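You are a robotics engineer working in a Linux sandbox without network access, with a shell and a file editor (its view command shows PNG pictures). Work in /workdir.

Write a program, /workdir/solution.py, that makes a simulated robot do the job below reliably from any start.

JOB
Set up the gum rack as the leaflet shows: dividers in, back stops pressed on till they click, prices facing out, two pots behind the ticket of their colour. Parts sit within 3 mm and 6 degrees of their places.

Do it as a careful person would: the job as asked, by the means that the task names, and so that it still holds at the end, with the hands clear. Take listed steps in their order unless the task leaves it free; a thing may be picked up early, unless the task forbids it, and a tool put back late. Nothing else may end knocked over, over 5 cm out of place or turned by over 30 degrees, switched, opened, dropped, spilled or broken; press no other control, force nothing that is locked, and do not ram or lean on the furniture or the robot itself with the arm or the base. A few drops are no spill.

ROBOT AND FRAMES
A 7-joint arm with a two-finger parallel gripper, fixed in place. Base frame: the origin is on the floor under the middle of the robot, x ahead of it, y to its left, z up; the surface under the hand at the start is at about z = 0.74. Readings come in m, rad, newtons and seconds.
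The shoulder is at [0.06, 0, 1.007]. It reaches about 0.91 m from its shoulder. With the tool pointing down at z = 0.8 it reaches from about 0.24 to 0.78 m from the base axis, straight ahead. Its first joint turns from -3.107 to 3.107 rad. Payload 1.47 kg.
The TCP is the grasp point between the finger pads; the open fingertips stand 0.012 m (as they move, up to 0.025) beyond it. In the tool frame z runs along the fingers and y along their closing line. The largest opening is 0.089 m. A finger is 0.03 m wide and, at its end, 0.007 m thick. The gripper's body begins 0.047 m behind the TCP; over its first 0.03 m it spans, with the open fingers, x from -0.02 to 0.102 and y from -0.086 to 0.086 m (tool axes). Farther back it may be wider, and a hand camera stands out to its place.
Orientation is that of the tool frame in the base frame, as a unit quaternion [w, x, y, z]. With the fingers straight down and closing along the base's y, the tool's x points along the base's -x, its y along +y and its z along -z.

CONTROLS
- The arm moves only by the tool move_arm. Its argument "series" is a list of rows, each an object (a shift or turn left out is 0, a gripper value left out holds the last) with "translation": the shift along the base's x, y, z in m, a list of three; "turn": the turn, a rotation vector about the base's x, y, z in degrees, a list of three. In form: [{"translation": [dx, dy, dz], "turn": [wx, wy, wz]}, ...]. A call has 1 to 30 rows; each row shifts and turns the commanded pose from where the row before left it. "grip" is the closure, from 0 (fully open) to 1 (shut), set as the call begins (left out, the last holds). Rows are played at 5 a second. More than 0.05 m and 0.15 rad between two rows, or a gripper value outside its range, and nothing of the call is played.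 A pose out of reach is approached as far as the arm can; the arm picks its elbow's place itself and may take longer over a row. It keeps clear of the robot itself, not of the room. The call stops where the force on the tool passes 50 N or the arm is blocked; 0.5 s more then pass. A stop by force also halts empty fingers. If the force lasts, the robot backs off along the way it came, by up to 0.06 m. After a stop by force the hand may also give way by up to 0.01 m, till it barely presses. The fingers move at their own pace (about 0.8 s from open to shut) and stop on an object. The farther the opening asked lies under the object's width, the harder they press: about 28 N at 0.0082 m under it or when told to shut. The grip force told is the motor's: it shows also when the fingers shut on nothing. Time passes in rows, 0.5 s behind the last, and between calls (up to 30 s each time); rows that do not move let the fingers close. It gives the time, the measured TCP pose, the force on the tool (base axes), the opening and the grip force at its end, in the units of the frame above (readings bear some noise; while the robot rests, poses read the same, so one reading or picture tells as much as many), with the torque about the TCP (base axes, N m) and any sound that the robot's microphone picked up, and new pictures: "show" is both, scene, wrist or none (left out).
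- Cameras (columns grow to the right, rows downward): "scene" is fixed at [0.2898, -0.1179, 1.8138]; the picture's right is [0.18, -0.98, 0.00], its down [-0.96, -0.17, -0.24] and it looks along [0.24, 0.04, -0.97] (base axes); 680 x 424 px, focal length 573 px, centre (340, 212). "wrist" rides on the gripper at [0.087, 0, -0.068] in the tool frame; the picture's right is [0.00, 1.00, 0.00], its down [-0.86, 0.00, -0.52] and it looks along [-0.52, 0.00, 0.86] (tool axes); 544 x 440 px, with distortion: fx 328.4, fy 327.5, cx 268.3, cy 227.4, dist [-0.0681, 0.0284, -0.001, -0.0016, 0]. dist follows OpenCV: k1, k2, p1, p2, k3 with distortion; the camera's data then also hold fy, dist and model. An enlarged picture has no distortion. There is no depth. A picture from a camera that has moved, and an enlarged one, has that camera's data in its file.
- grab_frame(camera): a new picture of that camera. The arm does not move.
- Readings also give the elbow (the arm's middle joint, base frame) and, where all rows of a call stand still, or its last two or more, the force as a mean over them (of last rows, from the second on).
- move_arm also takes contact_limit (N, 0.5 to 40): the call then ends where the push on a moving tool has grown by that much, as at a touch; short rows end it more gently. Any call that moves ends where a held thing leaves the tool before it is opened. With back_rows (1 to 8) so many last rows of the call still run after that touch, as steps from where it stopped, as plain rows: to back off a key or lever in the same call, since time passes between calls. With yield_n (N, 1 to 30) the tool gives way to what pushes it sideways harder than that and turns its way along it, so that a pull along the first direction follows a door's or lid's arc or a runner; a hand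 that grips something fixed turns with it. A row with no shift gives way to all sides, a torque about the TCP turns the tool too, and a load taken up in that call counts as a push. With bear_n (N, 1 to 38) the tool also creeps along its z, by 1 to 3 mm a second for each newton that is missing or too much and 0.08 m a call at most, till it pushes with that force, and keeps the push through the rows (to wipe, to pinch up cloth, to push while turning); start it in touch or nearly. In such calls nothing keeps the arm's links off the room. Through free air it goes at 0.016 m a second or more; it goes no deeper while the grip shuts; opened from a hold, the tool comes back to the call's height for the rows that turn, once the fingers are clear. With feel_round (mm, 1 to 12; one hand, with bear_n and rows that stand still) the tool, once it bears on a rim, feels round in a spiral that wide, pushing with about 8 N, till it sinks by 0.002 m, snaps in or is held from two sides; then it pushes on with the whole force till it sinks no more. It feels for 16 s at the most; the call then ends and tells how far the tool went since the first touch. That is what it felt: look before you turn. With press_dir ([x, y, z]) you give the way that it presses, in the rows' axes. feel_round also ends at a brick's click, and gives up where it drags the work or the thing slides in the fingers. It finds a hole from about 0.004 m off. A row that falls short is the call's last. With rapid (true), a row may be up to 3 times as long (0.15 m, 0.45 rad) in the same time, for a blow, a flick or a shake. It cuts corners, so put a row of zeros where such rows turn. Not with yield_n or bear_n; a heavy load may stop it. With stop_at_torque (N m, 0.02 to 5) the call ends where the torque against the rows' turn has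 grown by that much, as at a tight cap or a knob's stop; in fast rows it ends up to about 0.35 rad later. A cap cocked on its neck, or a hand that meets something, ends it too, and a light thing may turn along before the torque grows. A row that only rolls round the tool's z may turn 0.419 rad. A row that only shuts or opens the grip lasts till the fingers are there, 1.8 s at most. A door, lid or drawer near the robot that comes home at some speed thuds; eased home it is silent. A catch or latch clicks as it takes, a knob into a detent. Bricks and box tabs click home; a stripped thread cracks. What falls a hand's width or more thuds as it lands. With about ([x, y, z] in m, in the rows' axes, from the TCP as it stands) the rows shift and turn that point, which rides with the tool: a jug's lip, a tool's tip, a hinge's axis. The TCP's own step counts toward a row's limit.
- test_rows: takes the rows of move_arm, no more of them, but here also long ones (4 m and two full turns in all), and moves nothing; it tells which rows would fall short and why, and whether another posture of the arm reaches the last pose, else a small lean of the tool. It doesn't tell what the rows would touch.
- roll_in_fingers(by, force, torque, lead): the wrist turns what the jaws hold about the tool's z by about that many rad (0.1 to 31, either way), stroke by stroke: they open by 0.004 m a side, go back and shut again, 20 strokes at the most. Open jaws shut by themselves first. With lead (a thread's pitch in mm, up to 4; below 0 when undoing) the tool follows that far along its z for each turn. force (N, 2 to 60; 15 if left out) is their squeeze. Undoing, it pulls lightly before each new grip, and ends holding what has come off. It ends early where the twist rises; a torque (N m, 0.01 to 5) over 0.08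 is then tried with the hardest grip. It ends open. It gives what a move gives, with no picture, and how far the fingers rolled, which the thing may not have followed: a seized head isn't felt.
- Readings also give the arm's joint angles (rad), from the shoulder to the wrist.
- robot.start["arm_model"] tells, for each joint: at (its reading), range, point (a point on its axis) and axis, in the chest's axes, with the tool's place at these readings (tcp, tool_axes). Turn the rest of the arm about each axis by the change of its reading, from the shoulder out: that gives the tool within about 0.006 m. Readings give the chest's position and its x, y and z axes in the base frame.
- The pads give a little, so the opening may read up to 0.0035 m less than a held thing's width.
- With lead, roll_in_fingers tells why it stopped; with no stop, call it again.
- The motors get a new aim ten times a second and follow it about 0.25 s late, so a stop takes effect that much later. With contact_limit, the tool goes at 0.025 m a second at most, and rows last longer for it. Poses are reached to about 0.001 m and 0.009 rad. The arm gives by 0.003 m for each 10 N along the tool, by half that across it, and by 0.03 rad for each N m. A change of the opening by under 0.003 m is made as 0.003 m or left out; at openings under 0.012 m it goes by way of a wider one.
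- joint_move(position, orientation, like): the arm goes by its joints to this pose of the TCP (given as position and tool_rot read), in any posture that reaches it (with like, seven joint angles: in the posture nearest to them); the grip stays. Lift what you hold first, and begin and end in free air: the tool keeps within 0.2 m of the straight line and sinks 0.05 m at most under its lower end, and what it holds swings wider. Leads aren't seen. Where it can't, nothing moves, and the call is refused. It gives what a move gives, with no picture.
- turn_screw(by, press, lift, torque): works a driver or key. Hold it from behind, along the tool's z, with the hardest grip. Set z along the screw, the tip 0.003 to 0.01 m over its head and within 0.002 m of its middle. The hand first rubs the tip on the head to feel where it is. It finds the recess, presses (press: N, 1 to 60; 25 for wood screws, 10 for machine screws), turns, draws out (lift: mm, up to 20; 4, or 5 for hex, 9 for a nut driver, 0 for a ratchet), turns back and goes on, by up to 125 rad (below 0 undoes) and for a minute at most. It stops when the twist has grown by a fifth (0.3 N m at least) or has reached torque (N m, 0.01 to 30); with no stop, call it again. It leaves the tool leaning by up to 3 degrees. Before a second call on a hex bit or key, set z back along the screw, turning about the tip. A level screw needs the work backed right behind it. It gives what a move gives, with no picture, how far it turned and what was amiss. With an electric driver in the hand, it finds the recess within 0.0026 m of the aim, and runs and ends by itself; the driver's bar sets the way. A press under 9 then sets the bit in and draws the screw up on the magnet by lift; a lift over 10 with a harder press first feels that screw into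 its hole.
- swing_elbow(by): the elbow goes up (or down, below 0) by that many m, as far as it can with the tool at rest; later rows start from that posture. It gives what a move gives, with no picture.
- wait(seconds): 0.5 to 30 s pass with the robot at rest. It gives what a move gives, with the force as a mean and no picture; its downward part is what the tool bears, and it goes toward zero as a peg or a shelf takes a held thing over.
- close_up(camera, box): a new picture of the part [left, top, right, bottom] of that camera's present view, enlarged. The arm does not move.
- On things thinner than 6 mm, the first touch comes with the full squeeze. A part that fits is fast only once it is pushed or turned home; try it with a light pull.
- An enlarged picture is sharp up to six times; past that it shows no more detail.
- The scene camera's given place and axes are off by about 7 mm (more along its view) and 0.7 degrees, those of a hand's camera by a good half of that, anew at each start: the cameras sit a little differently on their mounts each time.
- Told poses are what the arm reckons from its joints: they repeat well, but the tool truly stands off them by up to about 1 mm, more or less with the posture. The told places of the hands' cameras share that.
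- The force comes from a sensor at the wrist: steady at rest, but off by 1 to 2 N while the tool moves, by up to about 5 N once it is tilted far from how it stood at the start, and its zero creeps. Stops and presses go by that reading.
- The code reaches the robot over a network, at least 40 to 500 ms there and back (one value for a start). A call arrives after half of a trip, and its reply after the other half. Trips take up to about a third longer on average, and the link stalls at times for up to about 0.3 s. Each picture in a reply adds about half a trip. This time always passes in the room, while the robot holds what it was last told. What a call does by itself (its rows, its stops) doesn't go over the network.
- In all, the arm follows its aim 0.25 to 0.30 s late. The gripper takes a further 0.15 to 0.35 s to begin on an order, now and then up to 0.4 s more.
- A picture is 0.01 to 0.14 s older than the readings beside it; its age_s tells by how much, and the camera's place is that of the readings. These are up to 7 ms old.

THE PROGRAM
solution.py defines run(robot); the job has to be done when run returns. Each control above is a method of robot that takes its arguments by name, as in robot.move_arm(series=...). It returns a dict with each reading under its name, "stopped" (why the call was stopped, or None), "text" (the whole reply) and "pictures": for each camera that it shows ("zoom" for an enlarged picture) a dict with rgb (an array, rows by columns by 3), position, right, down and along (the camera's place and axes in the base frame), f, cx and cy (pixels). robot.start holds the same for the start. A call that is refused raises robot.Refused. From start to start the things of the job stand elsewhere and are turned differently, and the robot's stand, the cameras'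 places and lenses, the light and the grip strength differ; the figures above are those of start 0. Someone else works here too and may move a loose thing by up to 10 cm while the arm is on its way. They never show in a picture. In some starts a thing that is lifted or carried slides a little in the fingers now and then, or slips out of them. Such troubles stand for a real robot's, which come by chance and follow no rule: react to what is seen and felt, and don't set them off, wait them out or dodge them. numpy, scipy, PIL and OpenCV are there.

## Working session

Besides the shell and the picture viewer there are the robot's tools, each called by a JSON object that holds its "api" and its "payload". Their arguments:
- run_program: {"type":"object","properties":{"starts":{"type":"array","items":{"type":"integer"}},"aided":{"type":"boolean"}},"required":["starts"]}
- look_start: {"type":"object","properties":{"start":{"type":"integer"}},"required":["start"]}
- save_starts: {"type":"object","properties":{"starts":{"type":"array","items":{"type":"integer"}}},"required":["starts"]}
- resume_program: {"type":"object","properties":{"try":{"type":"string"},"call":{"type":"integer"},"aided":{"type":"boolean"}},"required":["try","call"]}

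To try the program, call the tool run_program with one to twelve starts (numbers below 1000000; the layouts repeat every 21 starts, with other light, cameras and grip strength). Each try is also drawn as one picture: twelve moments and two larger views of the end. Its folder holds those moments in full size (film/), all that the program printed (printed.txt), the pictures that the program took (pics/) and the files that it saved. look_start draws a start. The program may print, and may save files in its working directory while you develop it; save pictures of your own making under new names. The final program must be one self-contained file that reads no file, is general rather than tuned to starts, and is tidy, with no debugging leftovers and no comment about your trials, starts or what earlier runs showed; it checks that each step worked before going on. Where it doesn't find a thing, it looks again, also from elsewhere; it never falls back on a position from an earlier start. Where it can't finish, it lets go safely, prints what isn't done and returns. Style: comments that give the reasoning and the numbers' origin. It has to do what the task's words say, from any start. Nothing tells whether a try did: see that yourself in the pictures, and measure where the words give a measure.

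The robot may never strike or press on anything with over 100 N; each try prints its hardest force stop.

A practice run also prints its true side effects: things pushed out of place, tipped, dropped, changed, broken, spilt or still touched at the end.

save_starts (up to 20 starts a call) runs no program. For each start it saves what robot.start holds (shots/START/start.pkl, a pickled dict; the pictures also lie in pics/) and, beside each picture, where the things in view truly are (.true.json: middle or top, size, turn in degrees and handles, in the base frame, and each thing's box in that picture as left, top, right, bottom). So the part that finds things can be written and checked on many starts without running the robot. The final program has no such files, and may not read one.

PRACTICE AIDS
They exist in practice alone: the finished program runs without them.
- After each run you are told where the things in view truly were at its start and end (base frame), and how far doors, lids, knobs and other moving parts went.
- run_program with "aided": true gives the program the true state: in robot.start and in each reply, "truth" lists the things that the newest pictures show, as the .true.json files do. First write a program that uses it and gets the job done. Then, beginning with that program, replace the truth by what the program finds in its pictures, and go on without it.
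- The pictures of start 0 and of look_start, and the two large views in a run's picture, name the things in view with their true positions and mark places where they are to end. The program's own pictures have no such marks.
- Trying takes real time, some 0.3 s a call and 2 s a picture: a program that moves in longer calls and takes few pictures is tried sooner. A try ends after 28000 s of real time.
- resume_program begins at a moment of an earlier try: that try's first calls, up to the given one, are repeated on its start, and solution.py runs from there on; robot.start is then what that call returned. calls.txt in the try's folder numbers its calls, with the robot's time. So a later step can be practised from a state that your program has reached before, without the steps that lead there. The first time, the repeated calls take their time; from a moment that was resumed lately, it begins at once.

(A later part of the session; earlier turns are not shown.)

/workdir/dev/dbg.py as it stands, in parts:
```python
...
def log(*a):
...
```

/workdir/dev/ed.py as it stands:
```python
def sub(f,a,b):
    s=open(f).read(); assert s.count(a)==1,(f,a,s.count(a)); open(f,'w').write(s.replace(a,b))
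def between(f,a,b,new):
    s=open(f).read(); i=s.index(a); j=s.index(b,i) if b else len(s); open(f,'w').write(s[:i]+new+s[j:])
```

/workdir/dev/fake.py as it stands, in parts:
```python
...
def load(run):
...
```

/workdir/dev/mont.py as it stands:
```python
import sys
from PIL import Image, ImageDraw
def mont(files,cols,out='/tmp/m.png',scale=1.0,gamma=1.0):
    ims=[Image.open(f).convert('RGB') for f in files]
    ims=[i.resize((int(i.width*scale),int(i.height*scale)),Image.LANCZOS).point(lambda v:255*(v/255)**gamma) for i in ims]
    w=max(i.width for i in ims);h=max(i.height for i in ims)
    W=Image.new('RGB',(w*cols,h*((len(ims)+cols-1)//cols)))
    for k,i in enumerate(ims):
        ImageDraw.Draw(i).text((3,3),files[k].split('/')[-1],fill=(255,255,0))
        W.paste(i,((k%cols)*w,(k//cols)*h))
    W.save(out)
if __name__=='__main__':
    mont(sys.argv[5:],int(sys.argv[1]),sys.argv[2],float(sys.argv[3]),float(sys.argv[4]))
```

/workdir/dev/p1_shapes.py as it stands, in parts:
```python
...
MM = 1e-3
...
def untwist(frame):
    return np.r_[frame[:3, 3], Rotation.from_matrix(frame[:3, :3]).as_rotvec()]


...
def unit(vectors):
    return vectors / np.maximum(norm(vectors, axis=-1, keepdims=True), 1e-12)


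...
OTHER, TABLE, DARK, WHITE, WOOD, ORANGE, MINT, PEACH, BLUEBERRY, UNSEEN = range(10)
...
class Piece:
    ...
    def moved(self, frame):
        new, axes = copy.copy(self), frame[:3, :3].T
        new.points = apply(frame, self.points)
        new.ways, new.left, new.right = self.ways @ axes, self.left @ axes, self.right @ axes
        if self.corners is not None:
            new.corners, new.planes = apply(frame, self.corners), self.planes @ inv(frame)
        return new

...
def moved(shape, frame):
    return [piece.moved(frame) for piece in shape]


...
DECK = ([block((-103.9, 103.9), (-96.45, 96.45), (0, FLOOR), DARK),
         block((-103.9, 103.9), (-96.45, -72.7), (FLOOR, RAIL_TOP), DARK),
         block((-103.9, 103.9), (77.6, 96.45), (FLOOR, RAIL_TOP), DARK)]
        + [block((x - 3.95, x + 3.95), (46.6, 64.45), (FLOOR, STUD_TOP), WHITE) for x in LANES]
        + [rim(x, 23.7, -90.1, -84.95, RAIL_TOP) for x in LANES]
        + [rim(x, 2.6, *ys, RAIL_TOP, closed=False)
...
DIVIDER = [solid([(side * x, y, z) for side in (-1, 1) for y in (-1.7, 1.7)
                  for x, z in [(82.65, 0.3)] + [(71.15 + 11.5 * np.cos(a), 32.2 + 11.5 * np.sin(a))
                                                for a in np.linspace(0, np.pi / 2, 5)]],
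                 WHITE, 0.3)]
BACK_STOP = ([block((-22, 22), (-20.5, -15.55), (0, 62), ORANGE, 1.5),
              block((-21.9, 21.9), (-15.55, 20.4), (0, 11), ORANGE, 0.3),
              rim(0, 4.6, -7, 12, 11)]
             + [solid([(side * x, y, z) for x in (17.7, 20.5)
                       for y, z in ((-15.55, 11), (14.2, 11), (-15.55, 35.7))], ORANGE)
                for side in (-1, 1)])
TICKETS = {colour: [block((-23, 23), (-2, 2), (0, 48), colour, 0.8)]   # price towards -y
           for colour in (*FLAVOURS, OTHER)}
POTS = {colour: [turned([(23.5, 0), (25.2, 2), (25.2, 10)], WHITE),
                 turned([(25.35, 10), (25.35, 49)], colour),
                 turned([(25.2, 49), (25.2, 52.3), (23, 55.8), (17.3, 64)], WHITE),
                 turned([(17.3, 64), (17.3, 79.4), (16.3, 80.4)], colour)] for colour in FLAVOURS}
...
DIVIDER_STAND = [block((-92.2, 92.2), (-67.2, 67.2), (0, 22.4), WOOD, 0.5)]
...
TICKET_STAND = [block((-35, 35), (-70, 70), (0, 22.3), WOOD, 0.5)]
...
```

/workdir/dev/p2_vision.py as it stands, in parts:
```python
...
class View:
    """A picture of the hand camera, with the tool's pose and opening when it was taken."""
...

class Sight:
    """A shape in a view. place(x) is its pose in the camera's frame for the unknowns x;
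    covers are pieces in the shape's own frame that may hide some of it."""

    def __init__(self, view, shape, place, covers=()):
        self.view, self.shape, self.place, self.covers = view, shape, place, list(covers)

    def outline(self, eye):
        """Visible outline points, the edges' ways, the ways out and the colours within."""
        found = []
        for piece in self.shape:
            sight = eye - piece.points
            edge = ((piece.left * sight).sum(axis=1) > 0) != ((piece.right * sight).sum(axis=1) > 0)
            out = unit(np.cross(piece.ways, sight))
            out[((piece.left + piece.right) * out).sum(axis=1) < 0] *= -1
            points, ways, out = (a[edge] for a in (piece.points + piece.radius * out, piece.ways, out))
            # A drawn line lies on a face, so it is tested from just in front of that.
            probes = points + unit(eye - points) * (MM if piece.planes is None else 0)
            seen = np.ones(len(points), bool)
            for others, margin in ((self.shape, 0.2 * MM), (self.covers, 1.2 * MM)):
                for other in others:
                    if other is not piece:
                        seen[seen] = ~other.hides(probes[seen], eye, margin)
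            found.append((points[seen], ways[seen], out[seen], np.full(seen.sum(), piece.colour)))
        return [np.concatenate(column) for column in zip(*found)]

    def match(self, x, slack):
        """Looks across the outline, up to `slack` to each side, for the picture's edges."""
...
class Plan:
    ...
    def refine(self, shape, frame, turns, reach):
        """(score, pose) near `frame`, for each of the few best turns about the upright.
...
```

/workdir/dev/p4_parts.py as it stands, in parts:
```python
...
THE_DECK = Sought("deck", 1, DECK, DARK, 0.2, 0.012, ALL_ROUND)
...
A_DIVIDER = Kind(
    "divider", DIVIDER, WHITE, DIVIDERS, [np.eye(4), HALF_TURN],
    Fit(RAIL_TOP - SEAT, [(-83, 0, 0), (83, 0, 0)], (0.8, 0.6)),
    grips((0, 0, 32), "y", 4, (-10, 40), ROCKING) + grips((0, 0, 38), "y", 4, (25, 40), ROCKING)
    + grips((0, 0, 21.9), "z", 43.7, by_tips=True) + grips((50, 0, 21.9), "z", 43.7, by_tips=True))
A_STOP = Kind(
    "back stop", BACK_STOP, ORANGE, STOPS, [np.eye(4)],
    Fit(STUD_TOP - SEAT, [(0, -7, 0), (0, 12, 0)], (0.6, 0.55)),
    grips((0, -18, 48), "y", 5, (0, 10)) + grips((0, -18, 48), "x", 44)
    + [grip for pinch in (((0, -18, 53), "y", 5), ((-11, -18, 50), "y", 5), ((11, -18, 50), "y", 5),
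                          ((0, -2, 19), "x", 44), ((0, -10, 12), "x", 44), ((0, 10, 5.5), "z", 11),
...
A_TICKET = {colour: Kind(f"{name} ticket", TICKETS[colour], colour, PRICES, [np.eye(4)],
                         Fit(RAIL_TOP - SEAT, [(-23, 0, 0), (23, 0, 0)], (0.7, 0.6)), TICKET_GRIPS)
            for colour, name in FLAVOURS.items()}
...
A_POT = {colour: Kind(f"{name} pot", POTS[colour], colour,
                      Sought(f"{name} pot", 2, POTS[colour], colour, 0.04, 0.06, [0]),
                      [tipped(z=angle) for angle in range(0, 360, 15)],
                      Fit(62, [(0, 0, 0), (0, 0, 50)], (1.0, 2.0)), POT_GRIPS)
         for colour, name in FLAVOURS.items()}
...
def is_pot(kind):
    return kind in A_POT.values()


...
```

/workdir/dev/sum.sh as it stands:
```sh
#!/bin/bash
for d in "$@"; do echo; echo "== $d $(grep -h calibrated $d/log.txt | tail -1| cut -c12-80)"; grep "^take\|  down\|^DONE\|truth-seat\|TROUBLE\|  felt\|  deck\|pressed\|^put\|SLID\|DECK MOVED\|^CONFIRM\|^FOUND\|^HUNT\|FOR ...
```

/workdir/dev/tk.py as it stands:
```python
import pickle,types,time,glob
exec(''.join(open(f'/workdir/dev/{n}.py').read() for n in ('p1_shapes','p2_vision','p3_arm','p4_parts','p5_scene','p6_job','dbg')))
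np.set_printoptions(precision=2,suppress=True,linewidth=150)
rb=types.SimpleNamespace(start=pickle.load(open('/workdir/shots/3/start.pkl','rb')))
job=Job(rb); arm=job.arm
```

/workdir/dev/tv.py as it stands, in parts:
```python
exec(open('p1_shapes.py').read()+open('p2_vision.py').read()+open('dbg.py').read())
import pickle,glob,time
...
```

```bash
cd /workdir && awk '/^take back stop/{p=1} p' runs/013_start46/log.txt | grep -v "   fit\|  cand\|^survey" | sed 's/ j \[[^]]*\]//; s/stopped in row \([0-9]*\): the force on the tool changed[^{[]*/STOP\1 /' | cut -c1-330 | head -120
```

```text
take back stop <388.2 359.8 739.4|-0.0 0.0 -109.1> grip <-0.0 -18.0 61.8|0.0 180.0 0.0> 5.00 0.00 lean 0.03
      t 223.50 [409.90 344.30 982.20] w 18.70 F [0.20 0.00 -0.30]  
      t 227.00 [371.20 364.90 868.60] w 18.70 F [0.00 0.00 0.60]  
      t 228.80 [371.30 366.20 846.90] w 18.70 F [-0.10 0.20 -0.20]  
  hover <388.2 359.8 739.4|-0.0 0.0 -109.1> [0.00 0.00 0.00 0.00 0.00 -0.00] 0.00
    truth-est [-71.47 -38.67 0.53] -113.00 -109.10 0
TROUBLE the back stop is not where it was
      t 232.10 [678.30 323.70 984.00] w 18.70 F [0.30 0.00 -0.20]  
  visit back stop  2.88
  direct 0.22
take back stop <689.4 330.6 739.6|-0.0 0.0 -117.5> grip <1.2 -18.0 61.7|-0.0 -175.0 -0.0> 5.00 0.00 lean 5.01
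      t 234.00 [678.10 323.90 984.40] w 18.70 F [-0.30 0.00 -0.20]  
      t 236.00 [671.10 334.30 870.80] w 18.70 F [0.30 0.10 0.00]  
      t 237.80 [671.80 334.30 846.30] w 18.70 F [-0.10 0.50 0.10]  
  hover <689.4 330.4 739.4|-0.1 0.1 -117.3> [0.20 0.12 -0.25 -1.46 -0.06 2.85] 0.99
    truth-est [-49.16 -69.71 0.51] -76.00 -117.30 0
      t 239.00 [670.90 333.90 846.40] w 18.70 F [0.00 0.00 -0.20]  
      t 241.90 [672.70 338.30 800.90] w 18.70 F [0.30 0.50 -0.40]  
      t 242.90 [673.30 337.70 801.30] w 18.70 F [0.50 0.50 -0.10]  
  at grasp [-0.40 -0.18 -0.19 -3.97 1.75 -3.13] [0.36 0.95 0.22 1.12 -0.15 1.01 -0.55]
      t 244.10 [673.30 337.70 801.20] w 4.80 F [0.40 0.50 -0.10]  
  gripped 4.80
      t 245.60 [672.60 337.40 821.30] w 4.80 F [0.30 0.30 -0.50]  
  lifted 4.80 None
put deck <485.0 -133.5 751.2|0.0 0.0 97.8> lean 5.25
      t 251.00 [504.20 -130.00 907.20] w 4.80 F [0.50 0.80 -0.40]  
  held [-1.17 0.14 -0.26 0.69 -3.28 1.75] 0.34
  SLID [0.24 0.08 9.63 1.37 12.96 -2.33] 0.95
    truth-est [512.80 -235.28 -93.24] -76.00 97.90 0
  deck <528.8 -64.0 740.0|0.0 -0.0 97.7> 0.97
      t 256.10 [503.00 -129.70 833.30] w 4.80 F [0.30 0.30 -0.30]  
  held [0.12 0.02 -0.49 2.35 2.94 -1.19] 0.96
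    truth-est [511.71 -237.00 -21.28] -76.00 97.90 0
  deck <528.1 -62.4 740.1|0.0 -0.0 97.8> 0.74
  line 3.92 0.23 [-1.00 2.00 0.00 0.00 0.00 -1.00]
      t 257.70 [501.60 -128.40 833.30] w 4.80 F [0.50 -0.30 0.40]  
  line 1.24 0.37 [1.00 1.00 0.00 0.00 1.00 2.00]
      t 258.70 [502.40 -126.60 833.70] w 4.80 F [0.10 0.50 0.00]  
  line 1.62 0.40 [0.00 -1.00 0.00 0.00 -1.00 -1.00]
      t 259.70 [502.60 -128.20 833.30] w 4.80 F [0.10 0.20 -0.10]  
  line 1.28 0.28 [0.00 0.00 0.00 1.00 1.00 0.00]
      t 260.80 [502.70 -128.10 833.30] w 4.80 F [0.30 -0.20 -0.20]  
  line 0.73 0.20 [-1.00 0.00 0.00 0.00 -1.00 0.00]
      t 261.80 [501.50 -128.70 833.20] w 4.80 F [0.30 0.20 -0.40]  
  line 1.82 0.35 [1.00 1.00 0.00 -1.00 0.00 -1.00]
      t 262.80 [502.30 -127.10 833.10] w 4.80 F [0.40 -0.10 -0.40]  
  line 1.58 0.35 [-1.00 0.00 0.00 -1.00 -1.00 1.00]
      t 263.80 [502.40 -127.20 832.90] w 4.80 F [0.20 -0.10 0.00]  
  line 1.59 0.36 [-1.00 -1.00 0.00 2.00 0.00 1.00]
      t 264.90 [500.90 -128.20 833.90] w 4.80 F [-0.20 0.00 -0.20]  
      t 266.70 [501.20 -128.10 829.80] w 4.80 F [-0.30 0.10 0.40] STOP6 {'stopped in row 6': "the force on the tool changed by as much as was asked; the commanded pose now lies on the row's line, as far along as the tool got"}
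  down 7.36 STOP6 [-0.30 0.32 7.36 -5.79 -1.53 3.76]
      t 267.70 [501.30 -127.90 833.80] w 4.80 F [0.10 0.50 -0.40]  
  held [-0.01 0.08 -0.83 -1.95 1.01 -1.64] 0.97
    truth-est [508.34 -240.47 -25.51] -76.00 98.10 0
  deck <528.1 -62.5 740.0|0.0 -0.0 97.6> 0.74
  line 0.56 0.21 [0.00 0.00 0.00 0.00 0.00 -1.00]
      t 269.30 [501.10 -127.70 833.70] w 4.80 F [0.10 0.10 -0.20]  
  line 0.79 0.32 [1.00 1.00 0.00 -2.00 1.00 1.00]
      t 270.30 [502.60 -126.70 833.50] w 4.80 F [0.10 0.10 -0.30]  
  line 1.23 0.41 [-1.00 -1.00 0.00 2.00 -1.00 -1.00]
      t 271.30 [501.80 -127.40 833.50] w 4.80 F [0.10 -0.10 -0.40]  
  line 0.81 0.25 [0.00 -1.00 0.00 1.00 0.00 0.00]
      t 272.40 [500.90 -128.10 833.50] w 4.80 F [0.10 0.10 -0.20]  
  line 1.43 0.23 [0.00 0.00 0.00 -1.00 -1.00 0.00]
      t 273.40 [501.30 -128.40 833.40] w 4.80 F [0.10 0.20 -0.10]  
  line 0.70 0.41 [1.00 1.00 0.00 -1.00 2.00 0.00]
      t 274.40 [502.30 -127.70 833.70] w 4.80 F [0.10 0.50 -0.30]  
  line 1.33 0.26 [0.00 0.00 0.00 1.00 0.00 0.00]
      t 275.40 [502.20 -127.90 833.60] w 4.80 F [0.20 0.10 0.10]  
  line 0.30 0.30 [0.00 0.00 0.00 0.00 0.00 0.00]
      t 277.50 [503.00 -127.90 829.60] w 4.80 F [-0.20 0.40 0.30] STOP7 {'stopped in row 7': "the force on the tool changed by as much as was asked; the commanded pose now lies on the row's line, as far along as the tool got"}
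  down 7.68 STOP7 [-0.13 -0.68 7.68 8.16 -2.85 -3.50]
      t 283.40 [503.30 -131.00 823.00] w 4.80 F [-0.10 0.40 1.10] stopped in row 5: it sank and bears again, or is held from two sides; the commanded pose is now the measured one {'the tool went since the first touch': [-0.0005, -0.0031, -0.0066], 'stopped in row 5': 'it sank and bears again, or is held from two sides; the comma
  felt 0.14 stopped in row 5: it sank and bears again, or is held from two sides; the commanded pose is now the measured one [-3.55 -0.45 0.14 9.86 1.28 -3.56]
      t 285.00 [504.60 -130.90 821.90] w 5.30 F [-2.70 1.80 13.10]  
  pressed -0.94 12 
      t 286.70 [505.00 -130.60 821.80] w 5.50 F [-6.20 2.00 19.50]  
  pressed -1.03 20 
      t 288.30 [505.10 -130.50 821.60] w 5.50 F [-9.90 3.60 27.50]  
  pressed -1.23 29 
      t 289.90 [505.90 -130.80 821.60] w 5.50 F [-13.40 5.30 37.40]  
  pressed -1.26 38 
      t 290.90 [504.60 -130.70 822.10] w 5.30 F [-2.30 0.60 2.90] STOP2 {'stopped in row 2': "the force on the tool changed by as much as was asked; the commanded pose now lies on the row's line, as far along as the tool got"}
  held [-0.62 0.25 -1.25 -4.74 -7.89 -9.96] 0.77
  SLID [1.03 -0.18 -4.24 -1.80 1.02 -2.04] 0.96
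    truth-est [515.08 -233.45 -9.68] -76.00 97.60 0
  deck <528.4 -62.5 740.1|0.0 -0.0 97.9> 0.63
      t 293.90 [502.90 -126.70 829.20] w 4.80 F [0.10 -0.10 1.30]  
  held [0.05 -0.25 0.70 0.65 -8.24 1.51] 0.94
    truth-est [509.77 -235.65 -19.48] -76.00 97.80 0
  deck <528.1 -62.9 740.0|0.0 0.0 97.4> 0.75
  line 2.23 0.34 [-1.00 -1.00 0.00 1.00 0.00 -2.00]
      t 295.40 [501.70 -128.30 829.10] w 4.80 F [0.60 0.60 2.60]  
  line 0.48 0.31 [1.00 1.00 0.00 -1.00 2.00 2.00]
      t 296.50 [502.50 -127.60 829.00] w 4.80 F [0.00 -0.40 2.20]  
  line 1.20 0.32 [0.00 0.00 0.00 0.00 -1.00 -1.00]
      t 297.50 [502.60 -126.70 829.00] w 4.80 F [-0.20 -0.40 0.90]  
  line 1.38 0.44 [-1.00 0.00 0.00 -1.00 -1.00 1.00]
      t 298.50 [502.10 -127.30 828.90] w 4.80 F [0.10 -0.10 -0.30]  
  line 1.13 0.49 [-1.00 0.00 0.00 1.00 -1.00 0.00]
      t 299.60 [501.00 -126.70 829.40] w 4.80 F [1.20 0.40 2.70]  
  line 0.80 0.29 [1.00 0.00 0.00 -1.00 1.00 -1.00]
      t 300.60 [501.10 -126.60 829.20] w 4.80 F [0.70 0.70 2.30]  
  line 1.20 0.37 [1.00 0.00 0.00 0.00 1.00 1.00]
      t 301.60 [502.40 -126.80 829.10] w 4.80 F [-0.30 0.20 2.70]  
  line 0.55 0.32 [-1.00 0.00 0.00 0.00 -2.00 0.00]
      t 302.60 [501.60 -126.70 829.20] w 4.80 F [-0.20 0.40 1.00]  
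      t 303.90 [501.70 -126.60 829.10] w 4.80 F [0.40 0.10 0.40] STOP4 {'stopped in row 4': "the force on the tool changed by as much as was asked; the commanded pose now lies on the row's line, as far along as the tool got"}
  down 9.16 STOP4 [-0.09 -1.39 9.16 -11.37 8.99 4.86]
      t 309.40 [501.20 -130.20 822.30] w 4.80 F [-0.50 0.70 0.90] stopped in row 5: it sank and bears again, or is held from two sides; the commanded pose is now the measured one {'the tool went since the first touch': [-0.0012, -0.0034, -0.0067], 'stopped in row 5': 'it sank and bears again, or is held from two sides; the comma
  felt -0.07 stopped in row 5: it sank and bears again, or is held from two sides; the commanded pose is now the measured one [-3.13 -0.26 -0.07 -9.03 3.17 1.94]
      t 311.00 [503.00 -130.10 821.60] w 5.30 F [-2.40 1.10 11.40]  
  pressed -0.79 12 
      t 312.70 [504.00 -129.90 821.10] w 5.50 F [-3.20 1.60 18.70]  
  pressed -1.29 20 
      t 314.30 [504.30 -129.70 821.00] w 5.50 F [-7.10 2.90 27.00]  
  pressed -1.38 29 
      t 315.90 [504.60 -129.80 821.00] w 5.50 F [-11.80 4.00 37.30]  
  pressed -1.41 38 
```

```bash
cd /workdir && awk '/^take back stop/{p=1} p' runs/013_start46/log.txt | grep "   fit\|  held\|SLID\|  deck\|  down\|felt\|TROUBLE\|pressed" | cut -c1-110 | sed -n '16,80p' | grep -v "agree 0.[0-5]" | head -50
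```

```text
   fit 210 [-0.25 0.12 0.22 1.46 -0.06 -2.85] agree 0.99 [261]
  held [-1.17 0.14 -0.26 0.69 -3.28 1.75] 0.34
   fit 214 [0.29 0.00 5.62 0.00 12.38 -0.00] agree 0.95 [161, 161]
   fit 215 [-0.10 0.09 0.01 1.35 0.58 -2.34] agree 0.95 [174, 172]
  SLID [0.24 0.08 9.63 1.37 12.96 -2.33] 0.95
   fit 216 [0.25 0.00 1.62 0.00 12.09 -0.00] agree 0.95 [166, 166]
   fit 217 [-0.11 0.09 0.01 1.35 0.80 -2.33] agree 0.95 [174, 172]
   fit 218 [0.21 0.00 -2.38 0.00 11.95 -0.00] agree 0.95 [177, 173]
   fit 219 [-0.11 0.09 0.01 1.36 0.92 -2.33] agree 0.95 [174, 172]
   fit 220 [0.34 0.00 9.62 0.00 12.42 -0.00] agree 0.95 [159, 159]
   fit 221 [-0.10 0.09 0.01 1.36 0.55 -2.32] agree 0.95 [174, 172]
   fit 222 [0.34 0.00 9.62 0.00 12.41 -0.00] agree 0.95 [159, 159]
   fit 223 [-0.10 0.09 0.01 1.35 0.55 -2.33] agree 0.95 [174, 172]
   fit 224 [1.05 0.25 -0.17 0.08 -0.73 -0.48] agree 0.97 [318]
  deck <528.8 -64.0 740.0|0.0 -0.0 97.7> 0.97
   fit 225 [0.12 0.02 -0.49 2.35 2.94 -1.19] agree 0.96 [133, 117]
  held [0.12 0.02 -0.49 2.35 2.94 -1.19] 0.96
   fit 226 [1.59 0.43 -0.07 0.08 -0.78 1.37] agree 0.74 [199, 43]
  deck <528.1 -62.4 740.1|0.0 -0.0 97.8> 0.74
  down 7.36 stopped in row 6: the force on the tool changed by as much as was asked; the commanded pose now li
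   fit 227 [-0.01 0.08 -0.83 -1.95 1.01 -1.64] agree 0.97 [134, 116]
  held [-0.01 0.08 -0.83 -1.95 1.01 -1.64] 0.97
   fit 228 [-0.06 0.06 -0.18 0.24 -0.71 -2.87] agree 0.74 [201, 43]
  deck <528.1 -62.5 740.0|0.0 -0.0 97.6> 0.74
  down 7.68 stopped in row 7: the force on the tool changed by as much as was asked; the commanded pose now li
  felt 0.14 stopped in row 5: it sank and bears again, or is held from two sides; the commanded pose is now th
  pressed -0.94 12 
  pressed -1.03 20 
  pressed -1.23 29 
  pressed -1.26 38 
   fit 229 [-0.62 0.25 -1.25 -4.74 -7.89 -9.96] agree 0.77 [97, 79]
  held [-0.62 0.25 -1.25 -4.74 -7.89 -9.96] 0.77
   fit 230 [0.62 -0.00 -4.04 -0.00 8.16 -0.00] agree 0.90 [97, 76]
   fit 231 [0.38 -0.17 -0.20 -1.81 -7.14 -2.03] agree 0.96 [97, 80]
  SLID [1.03 -0.18 -4.24 -1.80 1.02 -2.04] 0.96
   fit 232 [0.18 -0.00 -8.08 -0.00 22.17 -0.00] agree 0.81 [47, 26]
   fit 233 [0.23 -0.13 -0.18 -1.19 -6.79 -2.56] agree 0.88 [96, 81]
   fit 238 [0.94 -0.00 -4.51 0.00 104.72 -0.00] agree 0.71 [72, 57]
   fit 239 [0.17 -0.12 -0.15 -0.77 -4.57 -5.90] agree 0.78 [88, 74]
   fit 240 [1.03 -0.00 -4.47 0.00 101.61 -0.00] agree 0.74 [74, 60]
   fit 241 [0.13 -0.12 -0.16 -0.79 -3.44 -6.10] agree 0.77 [88, 74]
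   fit 242 [-0.04 -0.30 -0.13 0.21 -0.35 4.11] agree 0.63 [174, 32]
  deck <528.4 -62.5 740.1|0.0 -0.0 97.9> 0.63
   fit 243 [0.05 -0.25 0.70 0.65 -8.24 1.51] agree 0.94 [127, 113]
  held [0.05 -0.25 0.70 0.65 -8.24 1.51] 0.94
   fit 244 [-0.38 0.37 -0.18 0.37 -0.04 -7.77] agree 0.75 [196, 37]
  deck <528.1 -62.9 740.0|0.0 0.0 97.4> 0.75
  down 9.16 stopped in row 4: the force on the tool changed by as much as was asked; the commanded pose now li
  felt -0.07 stopped in row 5: it sank and bears again, or is held from two sides; the commanded pose is now t
  pressed -0.79 12 
```

```bash
cd /workdir && awk '/^take back stop/{p=1} p' runs/013_start46/log.txt | grep -v "   fit\|  cand\|^survey\|  line" | sed 's/ j \[[^]]*\]//; s/stopped in row \([0-9]*\): the force on the tool changed[^[]*/STOP\1 /' | awk '/pressed -1.41/{p=1} p' | cut -c1-150 | head -48
```

```text
  pressed -1.41 38 
      t 316.90 [502.60 -129.80 820.40] w 4.80 F [-1.60 0.10 0.50] STOP2 
  held [1.26 0.12 -0.99 -2.63 0.84 -7.23] 0.71
    truth-est [513.38 -238.12 -8.26] -76.00 98.00 0
  deck <528.9 -61.6 739.9|0.0 -0.0 97.6> 0.68
TROUBLE the back stop does not go in
      t 323.60 [537.70 -151.30 1099.40] w 5.50 F [0.00 0.10 -14.10]  
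  by rest 0.18 6 0
put None <429.1 -323.2 740.2|-0.0 -0.0 -150.0> lean 4.27
      t 326.80 [418.10 -310.00 919.00] w 5.30 F [0.30 1.30 -11.00]  
      t 327.80 [418.10 -309.20 916.40] w 5.30 F [1.60 0.40 -7.40]  
      t 328.80 [418.00 -308.10 915.90] w 5.30 F [0.10 0.40 -11.90] STOP2 
TROUBLE the table is not bare there
      t 332.50 [435.40 -329.30 1096.70] w 5.50 F [-0.20 -0.50 -14.20]  
      t 334.40 [436.50 -328.70 1100.40] w 5.50 F [-0.10 -0.30 -13.90]  
  by rest 0.22 6 0
put None <544.9 -65.0 740.2|-0.0 -0.0 -90.0> lean 4.27
      t 340.20 [526.90 -70.00 919.00] w 5.30 F [-0.30 0.50 -9.30]  
      t 341.20 [527.40 -67.60 917.20] w 5.30 F [-0.80 2.30 -3.00]  
      t 345.80 [526.40 -67.90 832.00] w 4.80 F [-0.20 0.20 -9.10] STOP19 
TROUBLE the table is not bare there
      t 351.10 [554.80 -65.20 1096.80] w 5.50 F [-0.10 0.20 -14.40]  
      t 352.10 [555.80 -66.70 1100.50] w 5.50 F [-0.20 0.20 -14.20]  
  by rest 0.20 6 0
put None <431.4 -267.9 740.2|-0.0 -0.0 -150.0> lean 4.27
      t 355.30 [420.50 -254.40 918.30] w 5.50 F [0.20 0.50 -9.90]  
      t 356.30 [419.60 -253.50 915.60] w 5.30 F [1.50 0.10 -7.40]  
      t 358.40 [420.70 -253.10 890.60] w 0.00 F [0.30 0.30 -0.20] STOP7 
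TROUBLE SLIP back stop <432.8 -267.4 820.8|0.3 -0.4 -149.5> snap
      t 360.50 [419.20 -252.50 886.90] w 13.90 F [0.60 0.60 -0.10]  
      t 362.10 [416.60 -254.20 931.30] w 13.90 F [0.20 0.40 -0.40]  
      t 363.10 [416.50 -254.60 945.50] w 13.90 F [0.20 0.60 0.20]  
      t 365.20 [416.40 -254.50 945.40] w 88.80 F [0.30 0.70 0.50]  
      t 368.20 [438.30 -279.20 947.10] w 88.80 F [-0.20 0.40 0.00]  
      t 370.30 [438.10 -279.30 946.70] w 88.80 F [0.20 0.40 -0.40]  
CONFIRM back stop [1.18 0.76 0.02 0.29 -1.46 -5.54] 0.19 False
      t 373.30 [444.90 -265.20 946.80] w 88.80 F [-0.10 -0.10 -0.40]  
CONFIRM back stop [1.76 -1.08 0.03 -0.13 -0.02 -5.86] 0.26 False
      t 375.90 [466.40 -293.90 990.40] w 88.80 F [0.30 0.20 0.00]  
HUNT back stop None [436.44 -241.70]
      t 377.30 [448.70 -252.40 943.80] w 88.80 F [0.50 0.10 -0.10]  
      t 381.30 [439.10 -225.70 944.70] w 88.80 F [0.40 0.20 -0.10]  
      t 388.10 [422.20 -246.40 945.20] w 88.80 F [0.30 0.10 -0.10]  
      t 388.90 [422.30 -246.40 945.20] w 88.80 F [0.20 0.20 -0.20]  
  attitude <446.7 -257.9 751.0|1.0 -0.8 -168.4> 0.83 0.75 750.54
  attitude <452.9 -256.2 752.8|-10.8 -23.2 -81.8> 0.66 0.36 742.68
  attitude <440.4 -238.2 793.9|-16.7 167.6 -31.6> 0.66 0.46 740.71
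  attitude <446.7 -257.9 751.0|1.0 -0.8 -168.4> 0.77 0.75 750.55
```

```bash
cd /workdir && python3 dev/mont.py 1 /tmp/m.jpg 1.1 0.8 runs/013_start46/fit225.jpg runs/013_start46/fit226.jpg runs/013_start46/fit231.jpg
```

```text
(no output)
```

View /tmp/m.jpg

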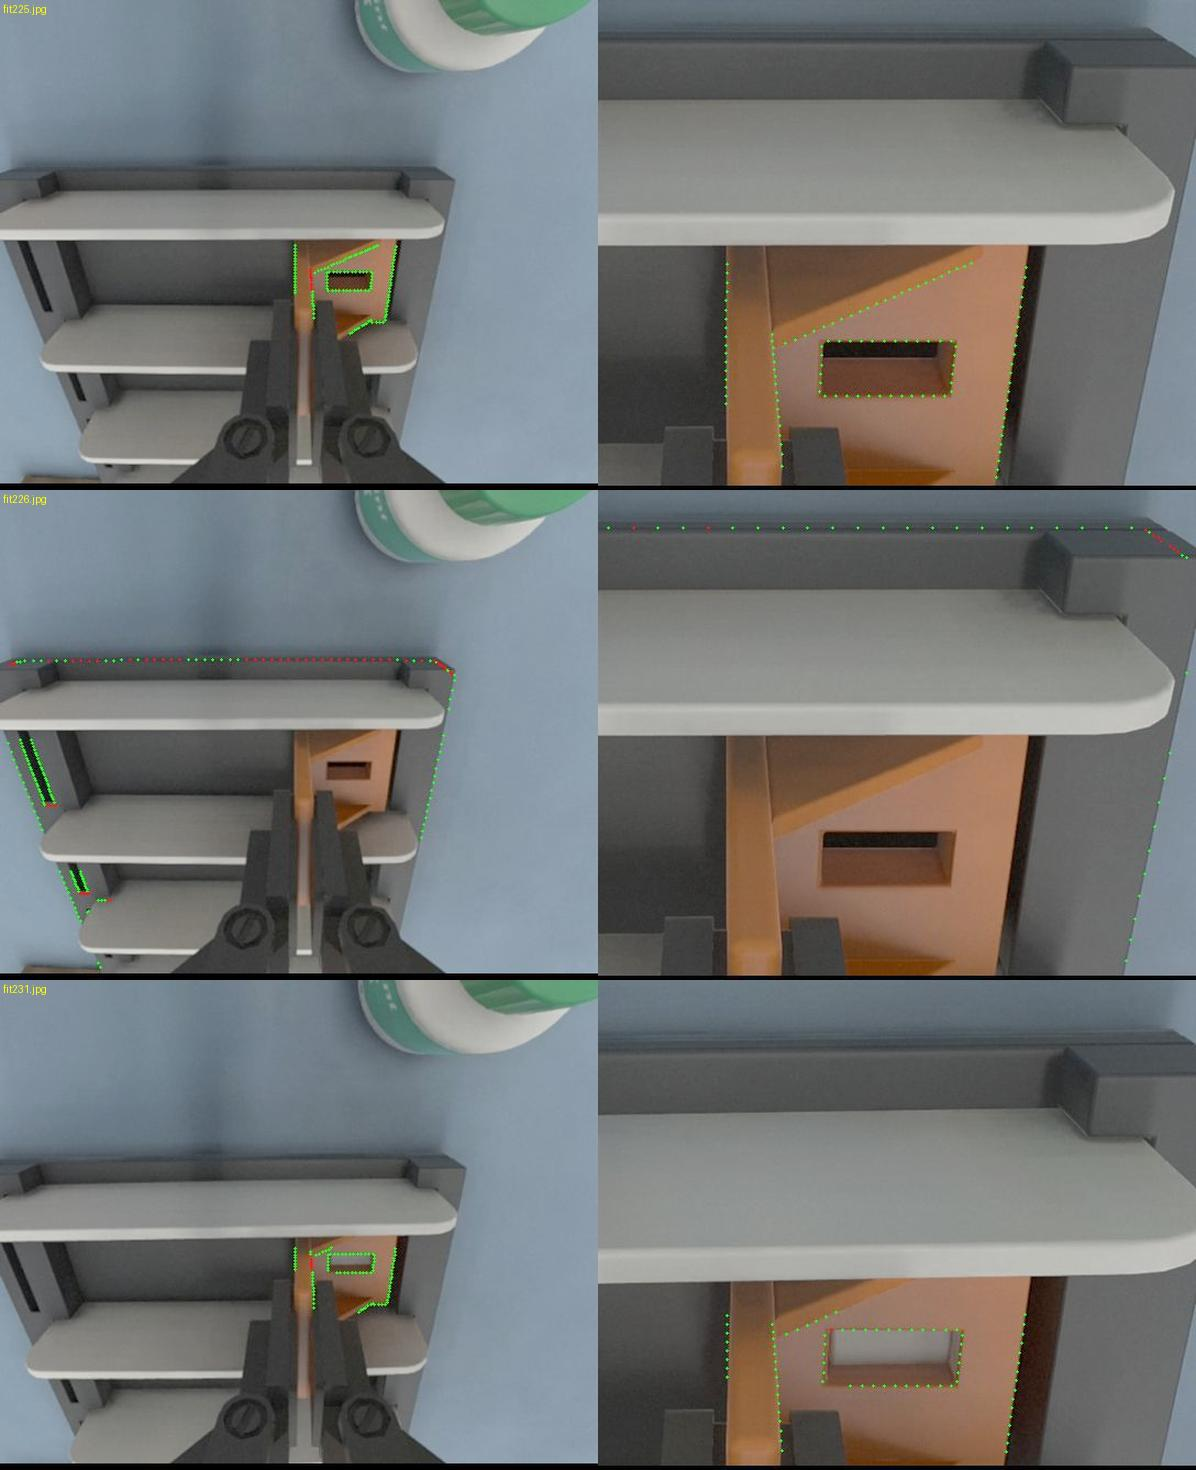

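```bash
cd /workdir && grep "heard" runs/013_start46/log.txt | sed 's/ j \[[^]]*\]//; s/stopped in row \([0-9]*\): the force on the tool changed[^{]*/STOP\1 /' | cut -c1-130 | head -4; for d in runs/01[0-3]_start*; do echo -n "${d:5} "; grep -B1 "  pressed.*snap" $d/log.txt | sed 's/ j \[.*//' | awk '/ t /{f=$(NF-2) " " $(NF-1) " " $NF} /pressed/{printf "| %s %s %s ",$2,$3,f}'; echo; done
```

```text
      t 316.90 [502.60 -129.80 820.40] w 4.80 F [-1.60 0.10 0.50] STOP2 {'heard': 'snap', 'stopped in row 2': "the force on the to
      t 618.60 [552.30 -63.50 908.00] w 0.00 F [-0.20 0.30 -0.10] stopped in row 15: the held thing left the tool; the commanded p
      t 885.90 [623.00 -56.10 907.80] w 0.00 F [0.00 1.30 -0.10] stopped in row 18: the held thing left the tool; the commanded po
010_start0 
010_start1 | -0.29 [-11.40 [-11.40 0.30 27.80] | -0.89 [-12.60 [-12.60 -1.10 29.00] | -0.07 [-8.70 [-8.70 -0.20 19.90] 
010_start3 
010_start6 
010_start7 | -0.78 [-7.60 [-7.60 0.20 19.20] | -0.89 [-12.50 [-12.50 2.50 29.70] | -0.80 [-11.90 [-11.90 0.80 28.20] 
010_start8 | -0.60 [-8.00 [-8.00 2.20 19.80] 
011_start21 | -0.88 [-11.40 [-11.40 -0.50 28.20] | -1.37 [-14.20 [-14.20 1.20 37.60] 
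011_start22 | -0.52 [-6.80 [-6.80 1.10 19.00] | -0.77 [-12.40 [-12.40 1.20 29.80] | -0.10 [-7.50 [-7.50 1.80 19.10] 
011_start23 | -0.93 [-8.70 [-8.70 7.50 27.60] | -0.88 [-7.60 [-7.60 13.30 37.90] | -0.83 [-2.90 [-2.90 7.90 19.30] 
011_start24 | -1.09 [-11.70 [-11.70 1.90 29.00] | -1.22 [-12.20 [-12.20 -0.10 30.40] 
011_start25 
011_start26 | -0.75 [-9.80 [-9.80 1.90 19.90] 
011_start27 | -1.23 [-9.00 [-9.00 0.70 19.60] | -0.73 [-9.30 [-9.30 1.90 19.80] | -0.98 [-9.30 [-9.30 1.40 20.00] 
011_start28 | -0.72 [-6.10 [-6.10 0.00 19.60] | -0.79 [-10.50 [-10.50 1.90 28.30] | -0.66 [-8.50 [-8.50 1.40 18.90] 
011_start29 | -0.78 [-7.40 [-7.40 1.20 18.60] | -1.02 [-10.30 [-10.30 0.30 21.30] | -1.19 [-10.80 [-10.80 4.10 29.10] 
011_start30 
011_start31 
011_start6 | -0.92 [-12.30 [-12.30 2.20 29.30] | -0.77 [-10.80 [-10.80 1.40 28.30] | -0.93 [-10.90 [-10.90 3.00 28.50] 
012_start21 | -0.89 29 [-11.80 1.00 27.30] | -1.59 29 [-12.20 0.60 28.80] | -0.16 20 [-10.00 0.60 20.50] 
012_start22 | -0.22 20 [-8.60 0.20 20.50] | -0.45 29 [-12.10 1.20 29.60] | -0.27 20 [-7.40 1.50 19.20] 
013_start42 | -0.49 20 [-10.10 -0.50 21.70] | -0.51 20 [-8.50 0.90 19.90] | -0.96 29 [-9.60 0.00 28.10] 
013_start43 | -0.51 29 [-13.00 -1.90 30.40] | -0.97 29 [-11.60 0.30 28.70] | -0.84 29 [-10.50 1.10 28.50] 
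013_start44 | -1.05 29 [-7.40 9.60 28.10] | -0.67 20 [-5.20 6.70 19.90] | -0.45 20 [-2.80 7.90 18.60] 
013_start45 | -1.14 20 [-4.30 -1.40 17.90] | -1.14 20 [-6.80 -0.20 19.00] | -0.98 20 [-6.90 -1.10 18.90] 
013_start46 
013_start47 | -0.72 29 [-13.00 3.10 32.00] | -0.43 29 [-11.80 0.50 30.00] | -0.61 29 [-12.00 2.00 29.20] 
013_start48 | -0.79 29 [-12.50 2.30 28.80] | -0.52 20 [-4.20 -0.10 17.00] | -1.06 20 [-7.30 2.20 19.80] 
013_start49 | -0.54 29 [-11.90 1.80 28.80] | -1.25 29 [-12.00 2.90 28.70] | -1.05 29 [-11.50 3.40 27.90] 
013_start50 | -0.71 29 [-9.00 0.80 28.90] | -1.28 12 [-3.60 0.40 10.00] | -0.26 20 [-7.00 0.90 19.80] 
013_start51 | -1.01 29 [-11.70 -1.50 29.00] | -0.60 29 [-11.60 -2.60 28.30] | -0.85 29 [-7.90 -1.60 27.70] 
013_start52 | -1.10 29 [-12.20 0.60 28.60] | -0.33 29 [-12.30 3.10 28.70] | -0.43 38 [-14.10 7.30 38.50] 
```

```bash
cd /workdir && cat > dev/deckshift.py <<'E'
import re,glob,sys,numpy as np,collections
np.set_printoptions(precision=1,suppress=True)
R=collections.defaultdict(list)
for f in sorted(sum((glob.glob(p+'/log.txt') for p in sys.argv[1:]),[])):
    seq=None
    for l in open(f):
        if l.startswith('take'): name=l.split('<')[0].split()[-1]
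        if l.startswith('put deck'): seq=[]
        elif l.startswith('  deck') and seq is not None:
            m=re.match(r'  deck <(\S+) (\S+) (\S+)\|\S+ \S+ (\S+)> (\S+)',l); seq.append([float(x) for x in m.groups()])
        elif l.startswith('  down') and seq:
            if len(seq)==2:
                a,b=np.array(seq); y=np.radians(a[3]); d=b-a
                dx=d[0]*np.cos(y)+d[1]*np.sin(y); dy=-d[0]*np.sin(y)+d[1]*np.cos(y)
                R[name].append((dx,dy,d[2],d[3],a[4],b[4],float(l.split()[1])))
                if max(abs(dx),abs(dy))>0.9 and name!='pot' or float(l.split()[1])>4: print(f[5:-8],name,np.array(R[name][-1]))
            seq=None
for k,v in R.items():
    v=np.array(v); np.set_printoptions(precision=2); print(k,len(v),'mean',v.mean(0),'sd',v.std(0))
E
python3 dev/deckshift.py 'runs/01[1-3]_start*'
```

```text
012_start21 ticket [ 1.4  0.1 -0.2  0.1  0.9  0.9 -0.9]
012_start21 pot [0.1 0.5 0.3 0.  0.7 0.6 5.8]
012_start22 ticket [ 1.6 -0.1  0.   0.1  0.8  0.9 -0.6]
013_start43 ticket [ 1.5 -0.  -0.1  0.1  0.9  0.9 -0.8]
013_start44 divider [-0.1 -0.2  0.3 -0.1  0.9  0.8  4.1]
013_start44 stop [ 1.1 -0.   0.   0.1  1.   0.8  7.4]
013_start44 ticket [-0.   0.1  0.6  0.2  1.   0.9 10.7]
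013_start45 stop [ 1.4 -0.1  0.3  0.   0.9  0.9  0.3]
013_start46 stop [1.7 0.5 0.1 0.1 1.  0.7 7.4]
013_start47 ticket [ 1.6  0.3  0.2 -0.2  0.9  0.9 -0.4]
013_start48 divider [-0.1  0.2  0.1  0.3  0.7  0.7  5.7]
013_start48 divider [ 1.1 -0.9  0.1  0.4  0.8  0.7 -0.5]
013_start48 stop [-1.1 -0.3  0.2  0.   0.8  0.8  0.4]
013_start48 ticket [-0.9  0.5  0.3  0.2  0.8  0.6 -0.8]
013_start50 stop [ 1.7  0.  -0.3  0.   0.9  0.7  0.7]
013_start52 divider [0.4 0.2 1.  0.  0.7 0.6 4.4]
013_start52 ticket [-1.5  0.3  0.4  0.3  0.9  0.7 10.7]
013_start52 ticket [-0.   0.4  0.7  0.1  0.9  0.9 16.2]
013_start52 ticket [-0.2 -0.1  0.9 -0.1  0.8  0.8 13.6]
divider 52 mean [ 0.04 -0.1   0.14  0.03  0.93  0.86 -0.04] sd [0.33 0.26 0.22 0.11 0.07 0.09 1.35]
stop 37 mean [ 0.    0.01 -0.06  0.08  0.93  0.83  1.14] sd [0.65 0.28 0.32 0.14 0.08 0.08 1.52]
ticket 38 mean [-0.01  0.18  0.39  0.11  0.88  0.82  0.75] sd [0.66 0.33 0.3  0.13 0.07 0.11 4.32]
pot 63 mean [ 0.01 -0.04 -0.02 -0.    0.82  0.79  0.43] sd [0.3  0.36 0.31 0.14 0.08 0.09 0.91]
```

```bash
cd /workdir/dev && export OMP_NUM_THREADS=1 OPENBLAS_NUM_THREADS=1 && python3 - <<'E'
from ed import *
sub('p2_vision.py','''            sight = eye - piece.points
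            edge = ((piece.left * sight).sum(axis=1) > 0) != ((piece.right * sight).sum(axis=1) > 0)
''','''            sight = unit(eye - piece.points)
            # Seen at a glancing angle the deck's black sides mirror the table, and so vanish.
            least = GLANCING if piece.colour == DARK else 0
            left, right = ((normals * sight).sum(axis=1) > least
                           for normals in (piece.left, piece.right))
            edge = left != right
''')
sub('p2_vision.py','class Sight:','GLANCING = 0.3\n\n\nclass Sight:')
E
cat > t6.py <<'E'
exec(open('/workdir/dev/tk.py').read())
import sys,collections
log=lambda *a:None
KINDS={k.name:k for k in [A_DIVIDER,A_STOP,*A_TICKET.values(),*A_POT.values()]}
shapes = [DECK, DIVIDER, BACK_STOP, DIVIDER_STAND, TICKET_STAND, *TICKETS.values(), *POTS.values()]
sc=job.scene
R=collections.defaultdict(list)
for run_ in sorted(glob.glob('../runs/013_start*')):
  prev=None
  for f in sorted(glob.glob(run_+'/held*.pkl')):
    d=pickle.load(open(f,'rb')); kind=KINDS[d['name']]
    if is_pot(kind): continue
    deck=d['things'][0][1]; arm.level=deck[2,3]
    foot=(d['tool']@d['anchor'])[2,3]-deck[2,3]
    views=[View(dict(p,rgb=cv2.imdecode(p['rgb'],1)),d['tool'],d['w'],d['mount'],g,moved(kind.shape,d['anchor'])) for p,g in zip(d['pics'],d['gain'])]
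    ins=[]
    for i,p in d['things'][1:]:
        if i==3: break
        ins.append((shapes[i],inv(deck)@p))
    sc.inside[THE_DECK]=ins
    res={}
    for GLANCING in eval(sys.argv[1]):
        if foot>0.06: res[GLANCING]=sc.refine(views[:1],THE_DECK,deck,3*MM)
        elif prev:
            p,a=sc.refine(views,THE_DECK,prev[GLANCING][0],3*MM); u=untwist(inv(prev[GLANCING][0])@p)*1e3
            if prev[GLANCING][1]>0.5: R[GLANCING].append((u[0],u[1],u[2],u[5],prev[GLANCING][1],a))
    prev=res if foot>0.06 else None
for g,v in R.items():
    v=np.array(v); print(g,len(v),'mean',v.mean(0),'sd',v.std(0),'max',np.abs(v).max(0)[:4],'n>0.9',(np.abs(v[:,:2]).max(1)>0.9).sum())
E
python3 t6.py '(0,0.2,0.3)' & python3 t6.py '(0.4,0.5,0.6)'; wait
```

```text
0.4 106 mean [-0.06  0.04  0.19  1.06  0.91  0.84] sd [0.42 0.37 0.34 2.6  0.08 0.09] max [ 1.61  1.95  1.17 16.67] n>0.9 5
0.5 106 mean [-0.07  0.01  0.2   0.93  0.91  0.83] sd [0.39 0.32 0.34 2.43 0.08 0.1 ] max [1.65 0.85 1.17 9.85] n>0.9 4
0.6 106 mean [-0.07  0.01  0.19  0.89  0.91  0.83] sd [0.39 0.33 0.34 2.91 0.08 0.1 ] max [ 1.63  0.84  1.17 14.46] n>0.9 4
0 106 mean [0.04 0.04 0.21 1.43 0.91 0.83] sd [0.58 0.37 0.33 3.79 0.08 0.09] max [ 2.    2.1   1.17 34.43] n>0.9 12
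0.2 106 mean [0.   0.01 0.19 1.46 0.91 0.84] sd [0.59 0.37 0.34 3.86 0.08 0.09] max [ 2.34  2.1   1.17 34.43] n>0.9 10
0.3 106 mean [-0.02  0.03  0.19  0.99  0.91  0.84] sd [0.4  0.36 0.34 2.55 0.08 0.09] max [ 1.6   1.95  1.17 16.67] n>0.9 5
```

```bash
cd /workdir && bash dev/sum.sh runs/013_start4[4579] runs/013_start5[012] | cut -c1-700
```

```text
== runs/013_start44 [-0.17 -0.67 -2.17 -3.18 1.45 3.41] [1.00 0.97 0.97 0.93] <259.6 -311
 |d: -0.5 |d: -1.2 |d: 4.1 |d: -1.0 |bs: 7.4 0.5 p29 |bs: 0.7 p20 T-61.3,0.1 |bs10: 0.9 p20 |mt: -1.5 C0.70T |pt: -0.9 |bt3: 10.7 13.0 FELT0.3 |mp: 0.0 I1.4,0.9 |pp: 1.1 |bp: 0.5 |mp15: -0.6 |pp: 0.9 |bp: 0.3 I1.5,-0.3
The rack is set up.

== runs/013_start45 [-0.16 0.26 -2.74 4.42 2.58 2.55] [1.00 0.98 0.92 0.99] <536.6 22.7 7
 |d: -0.6 |d: -0.6 |d: -0.6 |d: -1.1 |bs: TROUBLE the back stop is not where it was |bs10: 0.3 p20 T-31.4,-543.6 |bs25: REST-None/25 -0.6 |bs: 0.3 p20 |bs10: 0.6 p20 |mt: -1.8 |pt10: -1.6 |bt: -1.1 |mp: -0.3 |pp: 1.1 |bp: -0.2 |mp5: 0.4 |pp: 0.4 |bp: 0.6
The rack is set up.

== runs/013_start47 [-0.25 -0.63 -2.22 -3.66 2.74 3.53] [1.00 0.96 0.91 0.88] <531.6 -103
 |d: -0.3 |d: -0.0 |d: -0.4 |d: -0.0 |bs: 0.8 p29 |bs: 1.5 p29 T-61.9,-0.1 |bs5: REST-None/5 -0.1 |bs: 0.8 p29 |mt: SLID[2.35,-4.51,-0.66/0.92 3.3 |pt: -0.3 |bt: -0.4 |mp: TROUBLE the mint pot is not where it was |mp15: SLID[0.34,-1.00,-5.75/0.93 -0.4 I-0.3,-1.2 |pp: 0.5 |bp: 0.5 |mp: 0.4 |pp: 0.4 I0.2,-1.2 |bp: SLID[0.58,-0.80,-8.83/0.89 0.9 I-0.3,-1.4 C0.72T I0.3,-1.3
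The rack is set up.

== runs/013_start49 [-0.07 -0.67 -2.17 -3.90 0.44 4.41] [1.00 0.93 0.93 0.98] <498.6 -119
 |d: -0.7 |d: -0.3 |d: -0.6 |d: -0.7 |bs: TROUBLE the back stop is not where it was |bs: 1.1 p29 T-146.7,283.3 |bs: 0.8 p29 |bs: 0.7 p29 |mt: -0.8 |pt: -0.2 |bt70: REST-divider/19 -0.7 C1.00F C1.00F H H H FOUND |bt30: TROUBLE the blueberry ticket is not where it was H FOUND |bt20: REST-None/69 -0.6 |bt: -0.0 |mp: -1.0 I1.1,-0.4 T1.9,-0.9 |pp: 0.3 |bp: 0.7 |mp25: -0.4 |pp: 0.4 |bp10: 0.1 I0.0,-1.6 I1.2,-0.6 T1.9,-0.9 I0.2,-1.3
The rack is set up.

== runs/013_start50 [-0.59 -0.31 -1.69 -0.67 5.57 -4.51] [1.00 0.97 0.97 0.93] <433.6 -53
 |d: -0.1 |d: 0.3 |d: -0.2 |d: -0.5 |bs: 0.7 p29 |bs: 0.3 p12 T-61.5,-1.1 |bs5: 1.0 p20 |mt: -1.4 |pt: d0.57 -1.1 |bt: -0.6 |mp: -0.6 |mp: -0.0 |pp: 0.5 |bp: 0.2 |mp15: 0.7 |pp: 0.8 |bp: 0.7
The rack is set up.

== runs/013_start51 [-0.25 -0.40 -1.68 -1.48 2.29 -3.16] [1.00 0.97 0.94 0.98] <637.5 56.
 |d: 1.3 |d: -0.8 |d: -0.9 |d: -0.8 |bs: 0.5 p29 T83.1,320.4 |bs: 0.8 p29 |bs20: REST-None/19 -0.1 |bs: 0.6 p29 |mt: -0.9 |pt: -0.7 |bt5: -0.8 |mp: SLID[0.51,2.07,-11.37/0.87 -0.8 I0.0,-1.3 |pp: 1.0 |bp: 0.5 |mp: 0.0 I0.7,-1.4 |pp: 1.1 |bp5: 0.7 I0.0,-1.4 I0.7,-1.5
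The rack is set up.

== runs/013_start52 [-0.22 0.59 -2.24 8.21 1.68 -3.77] [1.00 0.81 0.97 0.98] <427.4 -77.7
 |d: -0.0 |d: 0.1 |d: 0.3 |d: 4.4 |bs: 0.2 p29 C0.72T |bs: SLID[-0.26,8.28,7.17/0.89 1.0 p29 T-62.0,0.8 |bs10: 0.8 p38 |mt: 10.7 13.8 FELT0.8 |pt: SLID[2.39,-4.00,12.02/0.97 16.2 13.6 FELT-1.1 |bt: SLID[2.44,-3.05,-4.61/0.96 13.6 14.7 FELT-1.4 |mp: -1.0 C0.70T |pp: 0.8 |bp: SLID[0.89,-1.30,-11.54/0.87 1.5 C0.73T |mp10: TROUBLE the mint pot is not where it was |mp30: REST-None/29 -0.9 |mp: 1.1 |pp5: 1.0 |bp: 0.8 C0.74T I1.3,0.0
The rack is set up.
```

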